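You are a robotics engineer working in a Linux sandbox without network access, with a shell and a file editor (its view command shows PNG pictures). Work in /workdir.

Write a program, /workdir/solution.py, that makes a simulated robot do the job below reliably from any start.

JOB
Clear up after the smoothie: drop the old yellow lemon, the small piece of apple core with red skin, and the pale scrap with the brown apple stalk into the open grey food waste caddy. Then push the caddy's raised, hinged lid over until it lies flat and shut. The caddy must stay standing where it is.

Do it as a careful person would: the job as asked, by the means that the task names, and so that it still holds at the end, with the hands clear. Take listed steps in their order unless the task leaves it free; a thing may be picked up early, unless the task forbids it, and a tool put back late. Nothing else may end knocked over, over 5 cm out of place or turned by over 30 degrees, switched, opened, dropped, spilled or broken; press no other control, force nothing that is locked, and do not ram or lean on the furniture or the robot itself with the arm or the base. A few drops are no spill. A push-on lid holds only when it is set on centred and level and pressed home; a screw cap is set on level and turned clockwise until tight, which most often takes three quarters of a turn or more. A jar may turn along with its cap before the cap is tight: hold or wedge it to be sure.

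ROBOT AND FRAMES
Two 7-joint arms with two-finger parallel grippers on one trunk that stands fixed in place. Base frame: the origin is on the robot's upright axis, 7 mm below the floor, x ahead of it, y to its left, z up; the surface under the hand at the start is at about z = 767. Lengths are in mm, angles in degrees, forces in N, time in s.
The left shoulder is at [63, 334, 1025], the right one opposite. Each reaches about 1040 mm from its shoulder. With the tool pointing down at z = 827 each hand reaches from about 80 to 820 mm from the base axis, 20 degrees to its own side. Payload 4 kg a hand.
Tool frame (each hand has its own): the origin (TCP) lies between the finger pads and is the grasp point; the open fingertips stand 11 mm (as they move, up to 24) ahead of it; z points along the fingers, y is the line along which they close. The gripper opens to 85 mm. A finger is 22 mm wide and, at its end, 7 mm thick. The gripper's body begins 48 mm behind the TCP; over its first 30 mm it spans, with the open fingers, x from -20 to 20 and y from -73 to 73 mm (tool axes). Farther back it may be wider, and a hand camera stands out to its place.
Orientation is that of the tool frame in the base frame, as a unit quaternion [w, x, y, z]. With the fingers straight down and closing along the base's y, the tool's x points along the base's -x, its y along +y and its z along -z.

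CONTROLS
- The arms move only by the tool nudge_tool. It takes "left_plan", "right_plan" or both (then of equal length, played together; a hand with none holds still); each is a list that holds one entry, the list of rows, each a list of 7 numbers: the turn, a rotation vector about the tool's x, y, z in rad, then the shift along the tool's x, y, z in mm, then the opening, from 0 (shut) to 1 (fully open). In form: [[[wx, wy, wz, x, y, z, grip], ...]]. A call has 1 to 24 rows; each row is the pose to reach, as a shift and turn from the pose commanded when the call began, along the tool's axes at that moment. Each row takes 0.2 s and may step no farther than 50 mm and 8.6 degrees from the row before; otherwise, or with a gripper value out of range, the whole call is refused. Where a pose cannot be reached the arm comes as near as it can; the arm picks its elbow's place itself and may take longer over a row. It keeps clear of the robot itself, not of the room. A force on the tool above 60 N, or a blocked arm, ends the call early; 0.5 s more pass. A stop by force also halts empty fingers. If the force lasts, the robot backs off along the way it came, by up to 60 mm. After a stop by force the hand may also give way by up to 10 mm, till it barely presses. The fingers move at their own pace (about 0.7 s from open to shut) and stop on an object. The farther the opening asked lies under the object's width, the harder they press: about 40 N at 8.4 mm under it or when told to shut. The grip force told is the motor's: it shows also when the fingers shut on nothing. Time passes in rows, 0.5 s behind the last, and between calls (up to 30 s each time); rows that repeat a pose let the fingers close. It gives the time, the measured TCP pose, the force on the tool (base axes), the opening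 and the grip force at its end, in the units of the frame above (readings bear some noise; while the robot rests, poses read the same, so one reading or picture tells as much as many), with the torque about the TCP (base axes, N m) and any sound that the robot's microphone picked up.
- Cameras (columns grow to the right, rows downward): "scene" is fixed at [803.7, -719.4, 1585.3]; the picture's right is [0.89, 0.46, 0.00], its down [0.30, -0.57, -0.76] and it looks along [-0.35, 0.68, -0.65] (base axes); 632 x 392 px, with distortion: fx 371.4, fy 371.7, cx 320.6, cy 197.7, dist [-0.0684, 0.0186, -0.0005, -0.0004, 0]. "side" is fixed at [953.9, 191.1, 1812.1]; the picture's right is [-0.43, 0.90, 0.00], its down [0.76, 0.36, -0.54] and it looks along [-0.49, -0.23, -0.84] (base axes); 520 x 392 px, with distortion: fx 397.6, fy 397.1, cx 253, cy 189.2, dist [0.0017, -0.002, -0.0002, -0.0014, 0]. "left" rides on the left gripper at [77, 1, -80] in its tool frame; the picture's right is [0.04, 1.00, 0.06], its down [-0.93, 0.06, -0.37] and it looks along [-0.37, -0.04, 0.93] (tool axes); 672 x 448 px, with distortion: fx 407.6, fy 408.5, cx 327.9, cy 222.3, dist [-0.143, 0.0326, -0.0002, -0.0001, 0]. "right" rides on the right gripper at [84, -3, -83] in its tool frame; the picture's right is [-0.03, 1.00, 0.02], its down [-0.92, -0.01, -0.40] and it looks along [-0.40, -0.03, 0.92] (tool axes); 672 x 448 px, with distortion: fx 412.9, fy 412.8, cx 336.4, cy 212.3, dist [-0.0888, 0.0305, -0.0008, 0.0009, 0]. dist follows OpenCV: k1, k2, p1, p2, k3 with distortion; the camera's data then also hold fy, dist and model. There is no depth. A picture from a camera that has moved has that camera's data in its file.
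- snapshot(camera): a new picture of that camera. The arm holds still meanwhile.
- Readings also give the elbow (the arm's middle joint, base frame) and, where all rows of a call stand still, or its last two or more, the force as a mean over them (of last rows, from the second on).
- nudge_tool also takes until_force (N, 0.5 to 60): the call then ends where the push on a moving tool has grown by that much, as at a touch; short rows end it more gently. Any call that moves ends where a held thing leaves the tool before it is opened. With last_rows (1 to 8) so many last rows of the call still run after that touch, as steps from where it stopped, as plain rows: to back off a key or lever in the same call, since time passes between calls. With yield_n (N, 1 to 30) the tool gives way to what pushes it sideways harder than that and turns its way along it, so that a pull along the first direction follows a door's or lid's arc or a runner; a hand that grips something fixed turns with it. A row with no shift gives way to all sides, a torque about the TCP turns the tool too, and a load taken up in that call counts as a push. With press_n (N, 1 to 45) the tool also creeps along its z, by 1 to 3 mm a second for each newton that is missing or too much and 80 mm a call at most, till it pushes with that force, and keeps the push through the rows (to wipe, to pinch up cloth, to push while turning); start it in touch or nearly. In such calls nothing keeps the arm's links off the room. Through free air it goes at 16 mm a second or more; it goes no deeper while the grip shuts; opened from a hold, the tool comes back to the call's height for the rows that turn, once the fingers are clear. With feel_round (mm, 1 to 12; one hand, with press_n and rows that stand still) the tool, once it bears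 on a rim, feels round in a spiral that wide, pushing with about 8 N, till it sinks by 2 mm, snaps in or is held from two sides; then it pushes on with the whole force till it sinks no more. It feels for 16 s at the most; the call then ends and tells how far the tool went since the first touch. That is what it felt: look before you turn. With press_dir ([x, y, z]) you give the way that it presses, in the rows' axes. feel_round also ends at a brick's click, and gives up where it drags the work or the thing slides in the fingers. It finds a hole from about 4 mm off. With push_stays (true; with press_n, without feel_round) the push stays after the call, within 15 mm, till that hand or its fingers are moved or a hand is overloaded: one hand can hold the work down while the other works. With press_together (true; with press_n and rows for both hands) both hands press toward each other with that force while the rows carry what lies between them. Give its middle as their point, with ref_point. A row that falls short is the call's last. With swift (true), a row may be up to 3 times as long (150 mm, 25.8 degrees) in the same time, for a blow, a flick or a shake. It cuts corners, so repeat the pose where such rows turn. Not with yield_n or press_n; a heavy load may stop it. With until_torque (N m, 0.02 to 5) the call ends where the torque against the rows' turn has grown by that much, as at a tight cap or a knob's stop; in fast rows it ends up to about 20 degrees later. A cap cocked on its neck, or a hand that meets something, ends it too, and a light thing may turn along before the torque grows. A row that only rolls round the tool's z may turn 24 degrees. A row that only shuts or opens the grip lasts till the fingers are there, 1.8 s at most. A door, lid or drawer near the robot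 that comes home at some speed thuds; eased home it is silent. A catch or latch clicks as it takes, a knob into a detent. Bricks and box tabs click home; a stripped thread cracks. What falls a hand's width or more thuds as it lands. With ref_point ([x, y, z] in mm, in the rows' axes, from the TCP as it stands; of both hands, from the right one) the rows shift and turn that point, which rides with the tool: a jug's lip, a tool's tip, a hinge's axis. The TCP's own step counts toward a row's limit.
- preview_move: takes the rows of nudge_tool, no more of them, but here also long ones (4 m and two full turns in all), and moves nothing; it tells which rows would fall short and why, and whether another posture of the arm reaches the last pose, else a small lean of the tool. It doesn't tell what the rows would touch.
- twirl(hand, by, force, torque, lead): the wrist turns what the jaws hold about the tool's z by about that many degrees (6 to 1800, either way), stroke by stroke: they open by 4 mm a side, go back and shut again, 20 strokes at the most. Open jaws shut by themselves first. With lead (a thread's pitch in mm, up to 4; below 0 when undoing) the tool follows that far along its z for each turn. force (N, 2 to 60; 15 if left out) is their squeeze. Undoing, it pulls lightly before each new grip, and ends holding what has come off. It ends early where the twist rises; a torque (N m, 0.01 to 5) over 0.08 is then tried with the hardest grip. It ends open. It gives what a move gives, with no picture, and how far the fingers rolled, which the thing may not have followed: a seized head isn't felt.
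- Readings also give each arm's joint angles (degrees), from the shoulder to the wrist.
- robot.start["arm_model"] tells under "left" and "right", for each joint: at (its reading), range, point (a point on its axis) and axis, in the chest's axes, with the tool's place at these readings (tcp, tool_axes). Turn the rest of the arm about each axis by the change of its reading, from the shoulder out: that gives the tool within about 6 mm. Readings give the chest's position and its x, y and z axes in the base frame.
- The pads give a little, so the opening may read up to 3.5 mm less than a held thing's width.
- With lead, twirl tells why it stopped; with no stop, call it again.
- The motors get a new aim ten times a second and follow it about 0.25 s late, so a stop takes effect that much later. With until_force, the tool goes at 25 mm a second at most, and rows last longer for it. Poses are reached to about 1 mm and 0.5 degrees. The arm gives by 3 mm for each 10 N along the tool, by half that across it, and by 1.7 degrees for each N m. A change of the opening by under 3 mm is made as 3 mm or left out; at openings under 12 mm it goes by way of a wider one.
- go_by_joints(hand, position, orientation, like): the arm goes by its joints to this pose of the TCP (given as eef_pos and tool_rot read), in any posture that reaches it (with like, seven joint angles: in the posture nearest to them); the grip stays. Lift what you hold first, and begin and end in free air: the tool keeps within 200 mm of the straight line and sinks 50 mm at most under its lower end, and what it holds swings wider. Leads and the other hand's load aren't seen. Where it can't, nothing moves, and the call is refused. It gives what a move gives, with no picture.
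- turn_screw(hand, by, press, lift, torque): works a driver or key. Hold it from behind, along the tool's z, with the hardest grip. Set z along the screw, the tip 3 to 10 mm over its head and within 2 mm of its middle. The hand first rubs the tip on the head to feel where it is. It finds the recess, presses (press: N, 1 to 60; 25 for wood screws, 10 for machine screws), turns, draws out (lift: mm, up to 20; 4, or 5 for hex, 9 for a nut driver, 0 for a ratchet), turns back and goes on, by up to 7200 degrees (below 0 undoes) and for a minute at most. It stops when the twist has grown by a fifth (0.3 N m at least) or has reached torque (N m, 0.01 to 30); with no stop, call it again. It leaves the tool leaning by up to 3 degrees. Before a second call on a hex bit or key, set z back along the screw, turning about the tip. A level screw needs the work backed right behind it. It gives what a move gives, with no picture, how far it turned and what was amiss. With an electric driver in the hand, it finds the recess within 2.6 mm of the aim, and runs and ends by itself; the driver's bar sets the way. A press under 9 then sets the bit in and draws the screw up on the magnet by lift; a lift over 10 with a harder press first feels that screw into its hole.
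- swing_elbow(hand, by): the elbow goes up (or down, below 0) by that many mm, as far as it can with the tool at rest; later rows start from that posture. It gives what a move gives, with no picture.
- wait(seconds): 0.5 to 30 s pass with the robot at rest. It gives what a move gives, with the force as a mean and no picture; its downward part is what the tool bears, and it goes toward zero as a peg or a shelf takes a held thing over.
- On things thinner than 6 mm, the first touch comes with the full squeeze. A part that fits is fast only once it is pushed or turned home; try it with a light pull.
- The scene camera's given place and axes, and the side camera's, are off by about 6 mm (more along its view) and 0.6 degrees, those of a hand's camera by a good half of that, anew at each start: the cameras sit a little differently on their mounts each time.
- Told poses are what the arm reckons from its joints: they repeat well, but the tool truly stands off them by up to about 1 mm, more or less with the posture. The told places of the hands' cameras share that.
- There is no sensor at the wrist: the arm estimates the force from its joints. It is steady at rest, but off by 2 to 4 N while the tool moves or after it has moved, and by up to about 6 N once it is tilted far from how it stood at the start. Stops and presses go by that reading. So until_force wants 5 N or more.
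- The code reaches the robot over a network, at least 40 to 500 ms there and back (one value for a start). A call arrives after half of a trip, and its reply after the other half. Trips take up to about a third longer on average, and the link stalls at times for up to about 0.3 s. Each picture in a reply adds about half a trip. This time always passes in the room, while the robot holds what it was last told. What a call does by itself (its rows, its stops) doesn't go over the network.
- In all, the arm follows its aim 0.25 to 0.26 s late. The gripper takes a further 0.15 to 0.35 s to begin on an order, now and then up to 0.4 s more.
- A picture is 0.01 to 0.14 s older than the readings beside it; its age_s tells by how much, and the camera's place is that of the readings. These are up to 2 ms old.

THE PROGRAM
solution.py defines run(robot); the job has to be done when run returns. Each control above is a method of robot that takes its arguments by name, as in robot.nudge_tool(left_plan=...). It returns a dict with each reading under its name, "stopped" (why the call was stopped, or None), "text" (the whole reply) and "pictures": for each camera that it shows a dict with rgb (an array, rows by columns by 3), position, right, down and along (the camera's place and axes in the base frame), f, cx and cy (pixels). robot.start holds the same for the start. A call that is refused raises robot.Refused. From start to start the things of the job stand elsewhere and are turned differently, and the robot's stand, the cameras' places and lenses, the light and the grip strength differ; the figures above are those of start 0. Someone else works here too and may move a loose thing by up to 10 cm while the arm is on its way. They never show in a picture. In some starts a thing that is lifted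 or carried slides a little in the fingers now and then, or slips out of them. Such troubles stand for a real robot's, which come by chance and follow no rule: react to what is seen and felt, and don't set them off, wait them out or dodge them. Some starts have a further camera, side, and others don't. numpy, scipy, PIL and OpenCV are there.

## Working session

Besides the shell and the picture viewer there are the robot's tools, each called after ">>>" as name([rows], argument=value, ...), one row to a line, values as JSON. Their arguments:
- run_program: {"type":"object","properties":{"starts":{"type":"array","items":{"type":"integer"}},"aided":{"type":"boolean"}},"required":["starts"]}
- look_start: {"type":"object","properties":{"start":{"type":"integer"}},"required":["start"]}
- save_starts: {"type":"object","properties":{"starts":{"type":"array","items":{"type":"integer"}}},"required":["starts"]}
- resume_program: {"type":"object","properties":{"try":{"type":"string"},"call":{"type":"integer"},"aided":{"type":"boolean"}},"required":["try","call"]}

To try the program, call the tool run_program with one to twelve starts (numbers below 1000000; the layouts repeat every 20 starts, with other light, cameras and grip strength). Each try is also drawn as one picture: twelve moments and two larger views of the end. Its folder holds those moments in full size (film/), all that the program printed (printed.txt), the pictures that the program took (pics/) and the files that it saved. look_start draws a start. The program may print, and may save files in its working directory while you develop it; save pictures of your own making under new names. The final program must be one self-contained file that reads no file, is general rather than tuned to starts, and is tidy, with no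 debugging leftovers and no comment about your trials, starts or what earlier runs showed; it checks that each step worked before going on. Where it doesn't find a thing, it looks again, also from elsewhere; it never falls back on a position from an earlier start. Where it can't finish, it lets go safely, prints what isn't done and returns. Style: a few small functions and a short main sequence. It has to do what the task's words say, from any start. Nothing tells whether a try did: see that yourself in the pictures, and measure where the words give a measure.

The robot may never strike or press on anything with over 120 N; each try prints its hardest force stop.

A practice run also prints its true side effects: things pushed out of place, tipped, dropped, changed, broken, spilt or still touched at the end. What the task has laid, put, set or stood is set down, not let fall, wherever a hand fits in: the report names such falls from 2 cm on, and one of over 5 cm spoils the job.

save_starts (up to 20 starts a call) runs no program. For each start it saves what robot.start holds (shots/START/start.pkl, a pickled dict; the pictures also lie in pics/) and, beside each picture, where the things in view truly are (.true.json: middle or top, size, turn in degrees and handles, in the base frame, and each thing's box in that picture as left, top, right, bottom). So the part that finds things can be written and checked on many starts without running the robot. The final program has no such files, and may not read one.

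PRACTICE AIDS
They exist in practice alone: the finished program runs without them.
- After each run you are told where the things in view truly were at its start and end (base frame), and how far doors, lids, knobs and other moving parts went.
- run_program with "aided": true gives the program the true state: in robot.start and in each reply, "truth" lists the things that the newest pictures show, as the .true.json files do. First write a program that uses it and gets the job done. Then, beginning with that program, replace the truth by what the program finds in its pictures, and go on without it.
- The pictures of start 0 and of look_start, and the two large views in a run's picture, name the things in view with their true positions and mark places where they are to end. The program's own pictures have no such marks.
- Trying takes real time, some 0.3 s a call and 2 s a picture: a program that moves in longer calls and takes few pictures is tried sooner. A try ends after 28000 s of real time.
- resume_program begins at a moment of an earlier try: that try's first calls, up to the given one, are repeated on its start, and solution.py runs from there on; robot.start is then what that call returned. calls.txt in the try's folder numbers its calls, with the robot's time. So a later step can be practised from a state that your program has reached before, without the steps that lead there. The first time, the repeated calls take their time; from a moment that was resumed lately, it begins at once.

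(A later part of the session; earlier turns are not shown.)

>>> run_program(starts=[200,201,202,203,204,205,206,207,208,209,210,211])

```text
start 200: the program ran to its end; ended at 474 s after 206 calls; force stops 0; side effects: none; picture: runs/034_start200/film.png
truly, at the start (base frame, mm): apple core scrap middle [795.0, 35.0, 780.0], turned -29.0 degrees; caddy top [477.0, -249.0, 771.0], turned -102.0 degrees; apple stalk scrap middle [684.0, 104.0, 778.0], turned 100.0 degrees; lemon middle [461.0, 208.0, 794.0], turned -98.0 degrees; food waste caddy lid middle [567.0, -268.0, 1051.0], turned to 85.0 degrees (shut 0.0, open 108.0); food waste caddy handle middle [568.0, -269.0, 919.0], turned to -94.0 degrees (shut -94.0, open 94.0); apple piece middle [548.0, 299.0, 933.0], turned 131.0 degrees; raspberry middle [562.0, 298.0, 936.0], turned 176.0 degrees; apple piece middle [540.0, 320.0, 937.0], turned -85.0 degrees; food waste caddy middle [477.0, -249.0, 860.0], turned -102.0 degrees; apple piece middle [581.0, 309.0, 943.0], turned 56.0 degrees
truly, at the end (base frame, mm): apple core scrap middle [430.0, -218.0, 774.0], turned 178.0 degrees; apple stalk scrap middle [418.0, -286.0, 774.0], turned 113.0 degrees; lemon middle [488.0, -246.0, 798.0], turned 142.0 degrees; food waste caddy lid middle [476.0, -249.0, 961.0], turned to -0.0 degrees (shut 0.0, open 108.0)
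truly, parts that move: food waste caddy lid turns from 0 (shut) to 108 (open) degrees: 85 at the start, -0 to 85 on the way, -0 at the end; food waste caddy handle turns from -94 (shut) to 94 (open) degrees: -94 at the start, -94 to -94 on the way, -94 at the end; steel tall-cup rotor turns from 0 (shut) to 360 (open) degrees: -0 at the start, -0 to -0 on the way, -0 at the end
clock 474 real 713 cpu 108 pics 37

start 201: the program ran to its end; ended at 465 s after 212 calls; force stops 0; side effects: none; picture: runs/034_start201/film.png
truly, at the start (base frame, mm): apple core scrap middle [688.0, 257.0, 770.0], turned -100.0 degrees; apple stalk scrap middle [732.0, 389.0, 768.0], turned -69.0 degrees; lemon middle [399.0, 321.0, 786.0], turned -13.0 degrees; food waste caddy lid middle [688.0, -287.0, 1021.0], turned to 85.0 degrees (shut 0.0, open 108.0)
truly, at the end (base frame, mm): apple core scrap middle [586.0, -222.0, 763.0], turned -52.0 degrees; apple stalk scrap middle [636.0, -219.0, 764.0], turned -174.0 degrees; lemon middle [614.0, -278.0, 789.0], turned -58.0 degrees; food waste caddy lid middle [614.0, -244.0, 937.0], turned to -0.0 degrees (shut 0.0, open 108.0)
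truly, parts that move: food waste caddy lid turns from 0 (shut) to 108 (open) degrees: 85 at the start, -0 to 85 on the way, -0 at the end; food waste caddy handle turns from -94 (shut) to 94 (open) degrees: -94 at the start, -94 to -94 on the way, -94 at the end; steel tall-cup rotor turns from 0 (shut) to 360 (open) degrees: -0 at the start, -0 to -0 on the way, -0 at the end
clock 465 real 731 cpu 109 pics 37

start 202: the program ran to its end; ended at 538 s after 220 calls; force stops 0; side effects: none; picture: runs/034_start202/film.png
truly, at the start (base frame, mm): apple core scrap middle [728.0, 221.0, 770.0], turned -80.0 degrees; caddy top [565.0, -210.0, 760.0], turned 167.0 degrees; apple stalk scrap middle [925.0, 137.0, 767.0], turned -51.0 degrees; lemon middle [402.0, 75.0, 783.0], turned -72.0 degrees; food waste caddy lid middle [544.0, -305.0, 1055.0], turned to 85.0 degrees (shut 0.0, open 108.0); food waste caddy handle middle [544.0, -306.0, 917.0], turned to -94.0 degrees (shut -94.0, open 94.0)
truly, at the end (base frame, mm): apple core scrap middle [594.0, -158.0, 763.0], turned -156.0 degrees; caddy top [566.0, -210.0, 760.0], turned 167.0 degrees; apple stalk scrap middle [553.0, -196.0, 764.0], turned 140.0 degrees; lemon middle [624.0, -236.0, 787.0], turned -111.0 degrees; food waste caddy lid middle [566.0, -209.0, 961.0], turned to -0.0 degrees (shut 0.0, open 108.0)
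truly, parts that move: food waste caddy lid turns from 0 (shut) to 108 (open) degrees: 85 at the start, -0 to 85 on the way, -0 at the end; food waste caddy handle turns from -94 (shut) to 94 (open) degrees: -94 at the start, -94 to -94 on the way, -94 at the end; steel tall-cup rotor turns from 0 (shut) to 360 (open) degrees: -0 at the start, -0 to -0 on the way, -0 at the end
clock 538 real 763 cpu 111 pics 43

start 203: the program ran to its end; ended at 612 s after 246 calls; force stops 0; side effects: none; picture: runs/034_start203/film.png
truly, at the start (base frame, mm): apple core scrap middle [660.0, 281.0, 764.0], turned 80.0 degrees; caddy top [517.0, -237.0, 755.0], turned -76.0 degrees; apple stalk scrap middle [722.0, 289.0, 762.0], turned -79.0 degrees; lemon middle [528.0, -32.0, 778.0], turned 53.0 degrees; food waste caddy lid middle [610.0, -215.0, 1043.0], turned to 85.0 degrees (shut 0.0, open 108.0); food waste caddy handle middle [611.0, -215.0, 908.0], turned to -94.0 degrees (shut -94.0, open 94.0)
truly, at the end (base frame, mm): apple core scrap middle [553.0, -309.0, 761.0], turned 166.0 degrees; caddy top [518.0, -237.0, 755.0], turned -76.0 degrees; apple stalk scrap middle [474.0, -188.0, 759.0], turned 96.0 degrees; lemon middle [525.0, -173.0, 779.0], turned 167.0 degrees; food waste caddy lid middle [517.0, -237.0, 951.0], turned to -0.0 degrees (shut 0.0, open 108.0)
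truly, parts that move: food waste caddy lid turns from 0 (shut) to 108 (open) degrees: 85 at the start, -0 to 85 on the way, -0 at the end; food waste caddy handle turns from -94 (shut) to 94 (open) degrees: -94 at the start, -94 to -94 on the way, -94 at the end
Trying again, as the apple core scrap slipped out of the fingers.
clock 612 real 876 cpu 137 pics 46

start 204: the program ran to its end; ended at 745 s after 283 calls; force stops 0; side effects: none; picture: runs/034_start204/film.png
truly, at the start (base frame, mm): apple core scrap middle [698.0, 408.0, 780.0], turned 39.0 degrees; caddy top [562.0, -173.0, 771.0], turned 57.0 degrees; apple stalk scrap middle [612.0, 209.0, 779.0], turned 32.0 degrees; lemon middle [292.0, 309.0, 796.0], turned -109.0 degrees; food waste caddy lid middle [485.0, -123.0, 1048.0], turned to 85.0 degrees (shut 0.0, open 108.0); food waste caddy handle middle [485.0, -122.0, 918.0], turned to -94.0 degrees (shut -94.0, open 94.0)
truly, at the end (base frame, mm): apple core scrap middle [583.0, -233.0, 777.0], turned 3.0 degrees; apple stalk scrap middle [589.0, -183.0, 776.0], turned 69.0 degrees; lemon middle [535.0, -129.0, 804.0], turned -18.0 degrees; food waste caddy lid middle [562.0, -173.0, 960.0], turned to -0.0 degrees (shut 0.0, open 108.0); apple piece middle [533.0, 482.0, 941.0], turned -85.0 degrees; apple piece middle [512.0, 452.0, 938.0], turned -80.0 degrees; apple piece middle [554.0, 445.0, 944.0], turned 61.0 degrees; apple piece middle [522.0, 432.0, 933.0], turned 136.0 degrees; raspberry middle [536.0, 432.0, 937.0], turned -179.0 degrees; apple piece middle [554.0, 463.0, 937.0], turned -85.0 degrees; raspberry middle [540.0, 451.0, 930.0], turned -77.0 degrees; raspberry middle [533.0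, 467.0, 924.0], turned 62.0 degrees
truly, parts that move: food waste caddy lid turns from 0 (shut) to 108 (open) degrees: 85 at the start, -0 to 85 on the way, -0 at the end; food waste caddy handle turns from -94 (shut) to 94 (open) degrees: -94 at the start, -94 to -94 on the way, -94 at the end; steel tall-cup rotor turns from 0 (shut) to 360 (open) degrees: -0 at the start, -0 to -0 on the way, -0 at the end
Trying again, as the apple core scrap slipped out of the fingers.
clock 745 real 1025 cpu 179 pics 50

start 205: the program ran to its end; ended at 474 s after 204 calls; force stops 0; side effects: none; picture: runs/034_start205/film.png
truly, at the start (base frame, mm): apple core scrap middle [967.0, 180.0, 770.0], turned 29.0 degrees; caddy top [440.0, 4.0, 761.0], turned -95.0 degrees; apple stalk scrap middle [856.0, 275.0, 768.0], turned -75.0 degrees; lemon middle [540.0, 205.0, 787.0], turned 46.0 degrees; food waste caddy lid middle [536.0, -5.0, 1054.0], turned to 85.0 degrees (shut 0.0, open 108.0); food waste caddy handle middle [537.0, -6.0, 916.0], turned to -94.0 degrees (shut -94.0, open 94.0); food waste caddy middle [440.0, 4.0, 854.0], turned -95.0 degrees
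truly, at the end (base frame, mm): apple core scrap middle [483.0, -65.0, 767.0], turned -9.0 degrees; apple stalk scrap middle [456.0, -50.0, 764.0], turned 148.0 degrees; lemon middle [421.0, 36.0, 790.0], turned -121.0 degrees; food waste caddy lid middle [438.0, 4.0, 960.0], turned to -0.0 degrees (shut 0.0, open 108.0)
truly, parts that move: food waste caddy lid turns from 0 (shut) to 108 (open) degrees: 85 at the start, -0 to 85 on the way, -0 at the end; food waste caddy handle turns from -94 (shut) to 94 (open) degrees: -94 at the start, -94 to -94 on the way, -94 at the end; steel tall-cup rotor turns from 0 (shut) to 360 (open) degrees: -0 at the start, -0 to -0 on the way, -0 at the end
clock 474 real 732 cpu 108 pics 37

start 206: the program ran to its end; ended at 700 s after 283 calls; force stops 0; side effects: none; picture: runs/034_start206/film.png
truly, at the start (base frame, mm): apple core scrap middle [905.0, 43.0, 765.0], turned -128.0 degrees; caddy top [626.0, -340.0, 755.0], turned -19.0 degrees; apple stalk scrap middle [977.0, 121.0, 762.0], turned -76.0 degrees; lemon middle [540.0, -145.0, 778.0], turned -132.0 degrees; food waste caddy lid middle [657.0, -248.0, 1051.0], turned to 85.0 degrees (shut 0.0, open 108.0)
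truly, at the end (base frame, mm): apple core scrap middle [617.0, -342.0, 762.0], turned -1.0 degrees; apple stalk scrap middle [588.0, -391.0, 760.0], turned -83.0 degrees; lemon middle [680.0, -364.0, 780.0], turned 74.0 degrees; food waste caddy lid middle [626.0, -342.0, 956.0], turned to -0.0 degrees (shut 0.0, open 108.0)
truly, parts that move: food waste caddy lid turns from 0 (shut) to 108 (open) degrees: 85 at the start, -0 to 85 on the way, -0 at the end; food waste caddy handle turns from -94 (shut) to 94 (open) degrees: -94 at the start, -94 to -94 on the way, -94 at the end; steel tall-cup rotor turns from 0 (shut) to 360 (open) degrees: -0 at the start, -0 to -0 on the way, -0 at the end
Trying again, as the apple core scrap slipped out of the fingers.
clock 700 real 989 cpu 150 pics 49

start 207: the program ran to its end; ended at 488 s after 203 calls; force stops 0; side effects: none; picture: runs/034_start207/film.png
truly, at the start (base frame, mm): apple core scrap middle [838.0, 25.0, 773.0], turned 8.0 degrees; caddy top [557.0, -382.0, 763.0], turned 89.0 degrees; apple stalk scrap middle [890.0, -87.0, 771.0], turned -30.0 degrees; lemon middle [601.0, 8.0, 786.0], turned -88.0 degrees; food waste caddy lid middle [468.0, -380.0, 1034.0], turned to 85.0 degrees (shut 0.0, open 108.0); food waste caddy handle middle [467.0, -379.0, 906.0], turned to -94.0 degrees (shut -94.0, open 94.0)
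truly, at the end (base frame, mm): apple core scrap middle [555.0, -339.0, 770.0], turned -144.0 degrees; apple stalk scrap middle [517.0, -396.0, 766.0], turned -33.0 degrees; lemon middle [569.0, -420.0, 791.0], turned 111.0 degrees; food waste caddy lid middle [558.0, -383.0, 947.0], turned to -0.0 degrees (shut 0.0, open 108.0)
truly, parts that move: food waste caddy lid turns from 0 (shut) to 108 (open) degrees: 85 at the start, -0 to 85 on the way, -0 at the end; food waste caddy handle turns from -94 (shut) to 94 (open) degrees: -94 at the start, -94 to -94 on the way, -94 at the end; steel tall-cup rotor turns from 0 (shut) to 360 (open) degrees: -0 at the start, -0 to -0 on the way, -0 at the end
clock 488 real 766 cpu 119 pics 37

start 208: the program ran to its end; ended at 535 s after 202 calls; force stops 0; side effects: none; picture: runs/034_start208/film.png
truly, at the start (base frame, mm): apple core scrap middle [927.0, 97.0, 778.0], turned 46.0 degrees; caddy top [557.0, -342.0, 768.0], turned 33.0 degrees; apple stalk scrap middle [921.0, -80.0, 776.0], turned -53.0 degrees; lemon middle [534.0, 122.0, 794.0], turned 146.0 degrees; food waste caddy lid middle [510.0, -270.0, 1030.0], turned to 85.0 degrees (shut 0.0, open 108.0); food waste caddy handle middle [510.0, -269.0, 907.0], turned to -94.0 degrees (shut -94.0, open 94.0); food waste caddy middle [557.0, -342.0, 852.0], turned 33.0 degrees
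truly, at the end (base frame, mm): apple core scrap middle [566.0, -299.0, 771.0], turned -88.0 degrees; apple stalk scrap middle [595.0, -291.0, 772.0], turned -150.0 degrees; lemon middle [574.0, -345.0, 798.0], turned -112.0 degrees; food waste caddy lid middle [558.0, -343.0, 946.0], turned to -0.0 degrees (shut 0.0, open 108.0)
truly, parts that move: food waste caddy lid turns from 0 (shut) to 108 (open) degrees: 85 at the start, -0 to 85 on the way, -0 at the end; food waste caddy handle turns from -94 (shut) to 94 (open) degrees: -94 at the start, -94 to -94 on the way, -94 at the end; steel tall-cup rotor turns from 0 (shut) to 360 (open) degrees: -0 at the start, -0 to -0 on the way, -0 at the end
clock 534 real 809 cpu 121 pics 37

start 209: the program ran to its end; ended at 517 s after 224 calls; force stops 0; side effects: none; picture: runs/034_start209/film.png
truly, at the start (base frame, mm): apple core scrap middle [813.0, 251.0, 766.0], turned -20.0 degrees; caddy top [606.0, -217.0, 757.0], turned 113.0 degrees; apple stalk scrap middle [835.0, 95.0, 765.0], turned -59.0 degrees; lemon middle [421.0, 115.0, 780.0], turned 169.0 degrees; food waste caddy lid middle [522.0, -252.0, 1032.0], turned to 85.0 degrees (shut 0.0, open 108.0); food waste caddy handle middle [521.0, -253.0, 903.0], turned to -94.0 degrees (shut -94.0, open 94.0)
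truly, at the end (base frame, mm): apple core scrap middle [637.0, -185.0, 763.0], turned -112.0 degrees; apple stalk scrap middle [629.0, -268.0, 761.0], turned -169.0 degrees; lemon middle [578.0, -189.0, 784.0], turned -27.0 degrees; food waste caddy lid middle [607.0, -216.0, 944.0], turned to -0.0 degrees (shut 0.0, open 108.0)
truly, parts that move: food waste caddy lid turns from 0 (shut) to 108 (open) degrees: 85 at the start, -0 to 85 on the way, -0 at the end; food waste caddy handle turns from -94 (shut) to 94 (open) degrees: -94 at the start, -94 to -94 on the way, -94 at the end; steel tall-cup rotor turns from 0 (shut) to 360 (open) degrees: -0 at the start, -0 to -0 on the way, -0 at the end
clock 517 real 782 cpu 125 pics 37

start 210: the program ran to its end; ended at 607 s after 242 calls; force stops 0; side effects: none; picture: runs/034_start210/film.png
truly, at the start (base frame, mm): apple core scrap middle [874.0, 143.0, 779.0], turned -76.0 degrees; caddy top [777.0, -239.0, 770.0], turned -6.0 degrees; apple stalk scrap middle [726.0, 166.0, 777.0], turned -46.0 degrees; lemon middle [353.0, 270.0, 793.0], turned -132.0 degrees; food waste caddy lid middle [787.0, -142.0, 1067.0], turned to 85.0 degrees (shut 0.0, open 108.0); apple piece middle [599.0, 397.0, 939.0], turned -86.0 degrees; apple piece middle [619.0, 359.0, 942.0], turned 59.0 degrees; tall blender cup middle [599.0, 372.0, 885.0], turned 173.0 degrees
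truly, at the end (base frame, mm): apple core scrap middle [821.0, -285.0, 776.0], turned -113.0 degrees; caddy top [777.0, -239.0, 770.0], turned -6.0 degrees; apple stalk scrap middle [847.0, -263.0, 779.0], turned 85.0 degrees; lemon middle [756.0, -228.0, 797.0], turned -25.0 degrees; food waste caddy lid middle [777.0, -240.0, 972.0], turned to -0.0 degrees (shut 0.0, open 108.0)
truly, parts that move: food waste caddy lid turns from 0 (shut) to 108 (open) degrees: 85 at the start, -0 to 85 on the way, -0 at the end; food waste caddy handle turns from -94 (shut) to 94 (open) degrees: -94 at the start, -94 to -94 on the way, -94 at the end; steel tall-cup rotor turns from 0 (shut) to 360 (open) degrees: -0 at the start, -0 to -0 on the way, -0 at the end
clock 607 real 856 cpu 115 pics 39

start 211: the program ran to its end; ended at 480 s after 207 calls; force stops 0; side effects: none; picture: runs/034_start211/film.png
truly, at the start (base frame, mm): apple core scrap middle [828.0, 112.0, 775.0], turned -3.0 degrees; caddy top [536.0, -109.0, 766.0], turned -99.0 degrees; apple stalk scrap middle [806.0, 222.0, 773.0], turned 74.0 degrees; lemon middle [651.0, 127.0, 788.0], turned -99.0 degrees; food waste caddy lid middle [632.0, -124.0, 1062.0], turned to 85.0 degrees (shut 0.0, open 108.0)
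truly, at the end (base frame, mm): apple core scrap middle [511.0, -114.0, 772.0], turned 35.0 degrees; apple stalk scrap middle [552.0, -74.0, 769.0], turned 124.0 degrees; lemon middle [585.0, -122.0, 792.0], turned -78.0 degrees; food waste caddy lid middle [535.0, -109.0, 967.0], turned to -0.0 degrees (shut 0.0, open 108.0)
truly, parts that move: food waste caddy lid turns from 0 (shut) to 108 (open) degrees: 85 at the start, -0 to 85 on the way, -0 at the end; food waste caddy handle turns from -94 (shut) to 94 (open) degrees: -94 at the start, -94 to -94 on the way, -94 at the end; steel tall-cup rotor turns from 0 (shut) to 360 (open) degrees: -0 at the start, -0 to -0 on the way, -0 at the end
clock 480 real 745 cpu 107 pics 37
```

```bash
cd /workdir/dev; python3 sm.py 034; for s in 203 204 206; do echo == $s; n=$(grep -n "search>take_stock>tour" ../runs/034_start$s/log.txt | head -1 | cut -d: -f1); ./lg 034_start$s $((n-42)) $n 200 | grep -v "plan_\|withdraw>move_to"; done
```

```text
034_start200 tab 765.5>767.1 (767) [l c0.0 t0 n10 pk4 o54.4>54.4 F3.3>3.1 drop] [l c2.0 t24 n6 pk21 o23.9>23.9 F21.4>21.0 drop] [l c0.0 t0 n4 pk29 o9.2>9.2 F29.3>30.0 drop] refused 0 maxdq 13 press 3 stock 3
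034_start201 tab 761.0>756.4 (757) [r c0.2 t8 n22 pk4 o57.4>57.4 F3.1>3.1 drop] [l c0.0 t0 n3 pk27 o21.1>20.7 F27.0>25.9 drop] [l c0.1 t0 n3 pk35 o8.9>8.9 F35.2>34.4 drop] refused 0 maxdq 12 press 1 stock 3
034_start202 tab 750.0>755.8 (756) [r c0.0 t0 n31 pk3 o54.1>54.1 F2.2>1.8 drop] [l c0.0 t0 n4 pk27 o22.1>21.2 F27.0>24.1 drop] [l c1.2 t39 n3 pk19 o8.5>8.7 F19.4>19.2 drop] refused 0 maxdq 18 press 1 stock 3
034_start203 tab 748.0>750.7 (751) [r c0.5 t14 n16 pk4 o53.4>53.4 F3.2>3.4 drop] 
     !241 lift stopped in row 3 (left hand): the held thing left the tool; the comma
     [l c0.7 t12 n2 pk27 o20.3>19.5 F27.3>0.1 lift] [l c0.7 t12 n3 pk31 o18.7>18.3 F31.3>30.0 drop] [l c0.0 t0 n3 pk51 o9.0>9.0 F51.1>48.8 drop] refused 0 maxdq 16 press 1 stock 4
034_start204 tab 774.0>767.1 (767) [r c0.0 t0 n19 pk4 o57.6>57.6 F4.3>3.8 drop] [l c0.0 t0 n2 pk18 o19.9>19.6 F18.5>17.2 set_down] [r c2.7 t21 n3 pk20 o19.9>16.3 F19.5>0.0 drop] [r c0.5 t18 n3 pk51 o9.2>8.8 F50.9>50.7 drop] refused 0 maxdq 24 press 1 stock 4
034_start205 tab 759.5>756.8 (757) [l c0.1 t6 n4 pk4 o59.6>59.6 F4.4>3.6 drop] [l c3.3 t42 n6 pk35 o23.2>22.9 F34.9>32.1 drop] [l c0.4 t21 n3 pk49 o8.5>7.9 F48.6>45.1 drop] refused 0 maxdq 17 press 5 stock 3
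034_start206 tab 746.5>751.1 (751) [r c1.0 t28 n16 pk4 o52.8>52.8 F4.0>3.4 drop] [r c3.0 t39 n5 pk30 o22.7>16.3 F29.6>0.0 drop] [r c3.8 t39 n5 pk19 o23.0>22.7 F19.3>18.6 drop] [l c2.7 t51 n4 pk30 o8.3>8.3 F30.2>30.5 set_down] [r c0.4 t21 n3 pk18 o8.3>8.3 F18.2>16.7 drop] refused 2 maxdq 34 press 2 stock 4
034_start207 tab 759.5>758.8 (759) [r c0.0 t0 n10 pk7 o54.7>54.7 F6.4>6.5 drop] [r c3.5 t39 n6 pk37 o24.3>23.7 F36.7>30.6 drop] 
     !306 take_hold>grip_firmly>set_grip stopped in row 2 (right hand): the held thing left the tool; the comm
     [r c1.4 t36 n3 pk29 o9.6>9.9 F28.6>27.7 drop] refused 0 maxdq 12 press 3 stock 3
034_start208 tab 757.5>764.3 (764) [r c0.0 t0 n19 pk4 o58.9>58.9 F3.5>3.9 drop] [r c4.2 t54 n6 pk29 o24.5>24.5 F29.1>28.1 drop] [r c1.5 t39 n3 pk25 o9.3>9.3 F24.6>25.1 drop] refused 0 maxdq 12 press 2 stock 3
034_start209 tab 756.0>753.4 (753) [r c0.0 t3 n26 pk3 o53.5>53.5 F2.4>2.3 drop] [l c0.7 t12 n4 pk23 o21.2>20.8 F23.2>21.8 drop] [l c0.5 t24 n3 pk22 o10.0>10.0 F22.1>21.8 drop] refused 6 maxdq 13 press 2 stock 3
034_start210 tab 759.0>765.2 (765) [r c0.0 t0 n23 pk3 o54.1>54.1 F3.3>3.7 drop] [l c3.2 t21 n3 pk18 o22.1>21.6 F17.8>17.1 set_down] 
     !339 take_hold>grip_firmly>set_grip stopped in row 2 (right hand): the held thing left the tool; the comm
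     [r c0.1 t9 n4 pk23 o21.6>21.6 F23.1>22.5 drop] [r c0.6 t27 n4 pk23 o9.1>9.1 F22.7>22.7 drop] refused 0 maxdq 18 press 1 stock 3
034_start211 tab 766.0>761.0 (761) [l c0.0 t6 n16 pk4 o53.3>53.3 F4.1>3.5 drop] [l c1.9 t21 n5 pk27 o24.0>24.0 F27.4>26.5 drop] [l c8.7 t6 n5 pk41 o11.3>11.3 F40.6>39.5 drop] refused 0 maxdq 18 press 3 stock 3
== 203
188 r drop>approach_caddy>approach>go [508.9, -240.3, 1031.8]  f [1, 0, -1] o 53.4 3.4
   pic 10 left drop>approach_caddy>caddy_has_moved 
   pic 11 right drop>approach_caddy>caddy_has_moved 
   pic 12 scene drop>approach_caddy>caddy_has_moved 
   # fit_caddy (93, ([517.6, -236.2, 750.7], 373, 1.033))
196 r drop [510.1, -239.7, 922.6]  f [1, -1, -1] o 53.4 3.4
198 r drop>release>set_grip [510.1, -240.0, 923.1]  f [0, 0, 0] o 74.1 0.1 heard: thud
200 r drop [508.5, -240.8, 1032.6]  f [1, 1, -1] o 74.1 0.1
210 r withdraw>set_grip [399.7, -540.0, 1339.8]  f [0, 1, 0] o 85.0 0.1
218 l take_hold>line_up>approach>move_to [485.7, 456.0, 1240.6] dq2 f [0, 0, 0] o 85.0 0.1
221 l take_hold>line_up>approach>move_to [666.2, 278.4, 1036.0] dq1 f [0, 1, 1] o 85.0 0.1
222 l take_hold>line_up>approach>move_to [670.4, 276.3, 907.0] dq1 f [2, -2, 0] o 85.0 0.1
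223 l take_hold>line_up>approach>go [669.9, 275.3, 908.6]  f [1, 0, 0] o 85.0 0.1
   pic 13 left take_hold>line_up>sight_near 
   # sight_near ('core scrap', [665.3, 282.6, 757.7], 477, 'axis', -46, 'w 19.9')
227 l take_hold>line_up>approach>move_to [674.8, 274.5, 908.2] dq1 f [1, -2, 0] o 85.0 0.1
228 l take_hold>line_up>approach>go [675.0, 274.4, 907.2]  f [1, -1, 0] o 85.0 0.1
230 l take_hold>line_up>go [669.0, 281.2, 823.0]  f [2, -1, 1] o 66.3 0.1
   pic 14 left take_hold>line_up>sight_near 
   # sight_near ('core scrap', [666.0, 282.4, 757.7], 502, 'axis', -48, 'w 20.4')
232 l take_hold [667.0, 283.5, 802.1]  f [1, 0, 2] o 38.2 0.0
236 l take_hold [666.6, 283.9, 782.3]  f [1, 1, 3] o 38.2 0.7 stopped in row 14 (left hand): touch; the 
238 l take_hold>set_grip [667.0, 284.0, 783.5]  f [2, 0, 5] o 25.4 0.7
239 l take_hold>grip_firmly>set_grip [665.9, 284.2, 783.5]  f [2, 0, 3] o 22.2 0.4
240 l take_hold>grip_firmly>set_grip [665.8, 283.9, 783.7]  f [0, 0, 5] o 20.3 27.3
241 l lift [666.4, 284.4, 787.0]  f [1, 0, 0] o 17.6 2.4 stopped in row 3 (left hand): the held thing left the tool; 
244 l lift>rest [666.2, 284.5, 786.5]  f [1, 0, 0] o 19.5 0.1
245 l withdraw>set_grip [666.2, 284.5, 786.5]  f [1, 0, 0] o 45.6 0.0
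247 l withdraw [669.3, 280.5, 836.3]  f [4, 0, -1] o 45.6 0.1
258 l withdraw>set_grip [399.8, 539.6, 1340.2]  f [-1, 1, 1] o 85.0 0.0
262 l search>take_stock>tour>move_to [429.1, 395.2, 1298.4] dq12 f [1, -1, 0] o 85.0 0.0
== 204
273 l set_down>approach>go [691.0, 199.8, 828.1]  f [2, -1, -2] o 19.6 17.2
278 l set_down [691.2, 199.4, 798.3]  f [0, -2, 0] o 19.6 17.2 stopped in row 18 (left hand): touch; the 
280 l set_down>release>set_grip [691.3, 199.4, 798.3]  f [0, -2, 0] o 49.6 0.1
281 l withdraw>set_grip [691.3, 199.4, 798.3]  f [0, -3, 0] o 49.6 0.1
282 l withdraw [690.9, 199.2, 848.3]  f [2, -2, 0] o 49.6 0.1
293 l withdraw>set_grip [400.1, 540.1, 1339.5]  f [0, -2, 0] o 85.2 0.0
306 r take_hold>line_up>approach>move_to [604.6, -451.1, 1224.6] dq1 f [1, -1, 1] o 85.2 0.2
308 r take_hold>line_up>approach>move_to [740.0, -181.5, 1079.2] dq1 f [0, -1, 0] o 85.2 0.0
311 r take_hold>line_up>approach>move_to [673.5, 183.7, 923.0] dq1 f [0, -2, 0] o 85.2 0.1
312 r take_hold>line_up>approach>go [673.6, 183.7, 923.2]  f [1, -1, 0] o 85.2 0.1
   pic 15 right take_hold>line_up>sight_near 
   # sight_near ('core scrap', [690.3, 203.2, 774.1], 448, 'axis', 41, 'w 20.8')
314 r take_hold>line_up>approach>go [675.7, 187.9, 922.5]  f [1, -1, -1] o 85.2 0.0
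317 r take_hold>line_up>go [685.9, 197.2, 840.6]  f [1, 0, 0] o 66.0 0.0
   pic 16 right take_hold>line_up>sight_near 
   # sight_near ('core scrap', [690.0, 202.2, 774.1], 452, 'axis', 40, 'w 21.6')
319 r take_hold [692.0, 201.1, 817.9]  f [1, 0, 1] o 40.0 0.1
322 r take_hold [691.4, 201.6, 799.9]  f [0, -2, 1] o 40.0 0.3 stopped in row 13 (right hand): touch; the
324 r take_hold>set_grip [691.5, 201.8, 801.2]  f [0, 0, 2] o 27.1 0.0
326 r take_hold>grip_firmly>set_grip [691.5, 200.6, 801.3]  f [2, -1, 2] o 24.4 0.1
328 r take_hold>grip_firmly>set_grip [691.3, 201.3, 801.2]  f [1, 0, 3] o 20.4 0.1
330 r take_hold>grip_firmly>set_grip [691.1, 201.5, 801.4]  f [0, -1, 4] o 19.9 19.5
332 r lift [691.5, 201.0, 810.1]  f [0, 0, 0] o 19.6 18.7
334 r lift>rest [691.5, 201.0, 809.9]  f [1, 0, 0] o 19.6 18.4
336 r lift>go [686.5, 198.0, 830.7]  f [1, -2, 0] o 19.6 18.5
338 r go [673.7, 187.0, 923.6]  f [0, -2, -2] o 19.6 18.3
346 r drop>approach_caddy>approach>move_to [724.2, -0.1, 1028.4] dq2 f [0, -2, -2] o 19.6 18.1
347 r drop>approach_caddy>approach>move_to [655.8, -155.1, 1071.9] dq1 f [-1, -2, -1] o 19.6 18.8
349 r drop>approach_caddy>approach>move_to [618.5, -166.0, 1052.7] dq8 f [0, -1, -2] o 16.3 0.0 heard: thud stopped (right hand): the held thing left the tool; 
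358 r withdraw>set_grip [400.1, -539.9, 1339.7]  f [2, -2, 0] o 84.8 0.1
364 l search>take_stock>tour>move_to [430.3, 340.7, 1303.4] dq16 f [0, -1, -1] o 85.2 0.1
== 206
   pic 12 scene drop>approach_caddy>caddy_has_moved 
   # fit_caddy (76, ([630.9, -336.2, 751.1], 69, 1.04))
193 r drop [620.6, -346.5, 924.9]  f [2, 2, -2] o 52.8 3.4
195 r drop>release>set_grip [620.6, -346.4, 924.9]  f [2, 2, 0] o 74.2 0.0 heard: thud
197 r drop [621.0, -345.6, 1034.2]  f [0, 0, -1] o 74.2 0.0
209 r withdraw>set_grip [400.0, -540.1, 1340.4]  f [3, 0, -3] o 85.1 0.1
216 r take_hold>line_up>approach>move_to [532.6, -389.3, 1307.9] dq2 f [1, 1, -3] o 85.1 0.1
219 r take_hold>line_up>approach>move_to [710.8, -177.4, 1230.6] dq1 f [0, 1, -1] o 85.1 0.0
222 r take_hold>line_up>approach>move_to [849.3, 30.5, 901.0] dq1 f [3, 1, 0] o 85.1 0.1
223 r take_hold>line_up>approach>go [848.9, 28.4, 901.5]  f [3, 0, -1] o 85.1 0.1
   pic 13 right take_hold>line_up>sight_near 
   # sight_near ('core scrap', [898.9, 42.6, 758.1], 427, 'axis', -65, 'w 19.3')
224 r take_hold>line_up>approach>go [854.3, 24.9, 902.4]  f [1, 1, -2] o 85.1 0.1
226 r take_hold>line_up>go [879.7, 35.8, 821.5]  f [2, 0, -2] o 66.6 0.1
   pic 14 right take_hold>line_up>sight_near 
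   # sight_near ('core scrap', [899.6, 42.7, 758.1], 426, 'axis', -63, 'w 19.3')
228 r take_hold [894.1, 39.6, 802.0]  f [2, 0, -1] o 47.4 0.0
232 r take_hold [894.1, 39.2, 779.5]  f [2, 0, 0] o 47.4 0.1 stopped in row 16 (right hand): touch; the
233 r take_hold>set_grip [894.4, 39.1, 780.6]  f [3, 1, 1] o 34.6 0.0
235 r take_hold>grip_firmly>set_grip [894.2, 39.2, 780.9]  f [2, 0, 2] o 30.4 0.2
236 r take_hold>grip_firmly>set_grip [894.1, 39.3, 781.1]  f [1, 0, 2] o 26.9 0.9
238 r take_hold>grip_firmly>set_grip [893.8, 39.5, 781.4]  f [1, 1, 2] o 24.0 0.5
239 r take_hold>grip_firmly>set_grip [893.2, 40.0, 781.4]  f [1, 2, 2] o 23.0 9.5
240 r take_hold>grip_firmly>set_grip [893.4, 40.1, 781.6]  f [1, 2, 3] o 22.7 29.6
242 r lift [893.8, 39.1, 789.3]  f [2, -1, -2] o 22.7 27.4
245 r lift>rest [893.8, 39.2, 789.3]  f [2, -1, -2] o 22.7 27.8
246 r lift>go [883.0, 36.4, 811.3]  f [3, 2, -1] o 22.7 27.8
248 r go [854.2, 24.8, 900.9]  f [3, 2, -2] o 22.7 27.5
254 r drop>approach_caddy>approach>move_to [865.8, -299.1, 1189.7] dq2 f [1, 2, -1] o 21.1 19.5
255 r drop>approach_caddy>approach>move_to [837.4, -340.9, 1168.2] dq34 f [1, -2, -2] o 16.3 0.0 heard: thud stopped (right hand): the held thing left the tool; 
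266 r withdraw>set_grip [400.2, -540.4, 1339.6]  f [1, 2, 0] o 84.8 0.0
271 l search>take_stock>tour>move_to [430.0, 339.2, 1303.5] dq17 f [0, -1, -1] o 84.8 0.1
```

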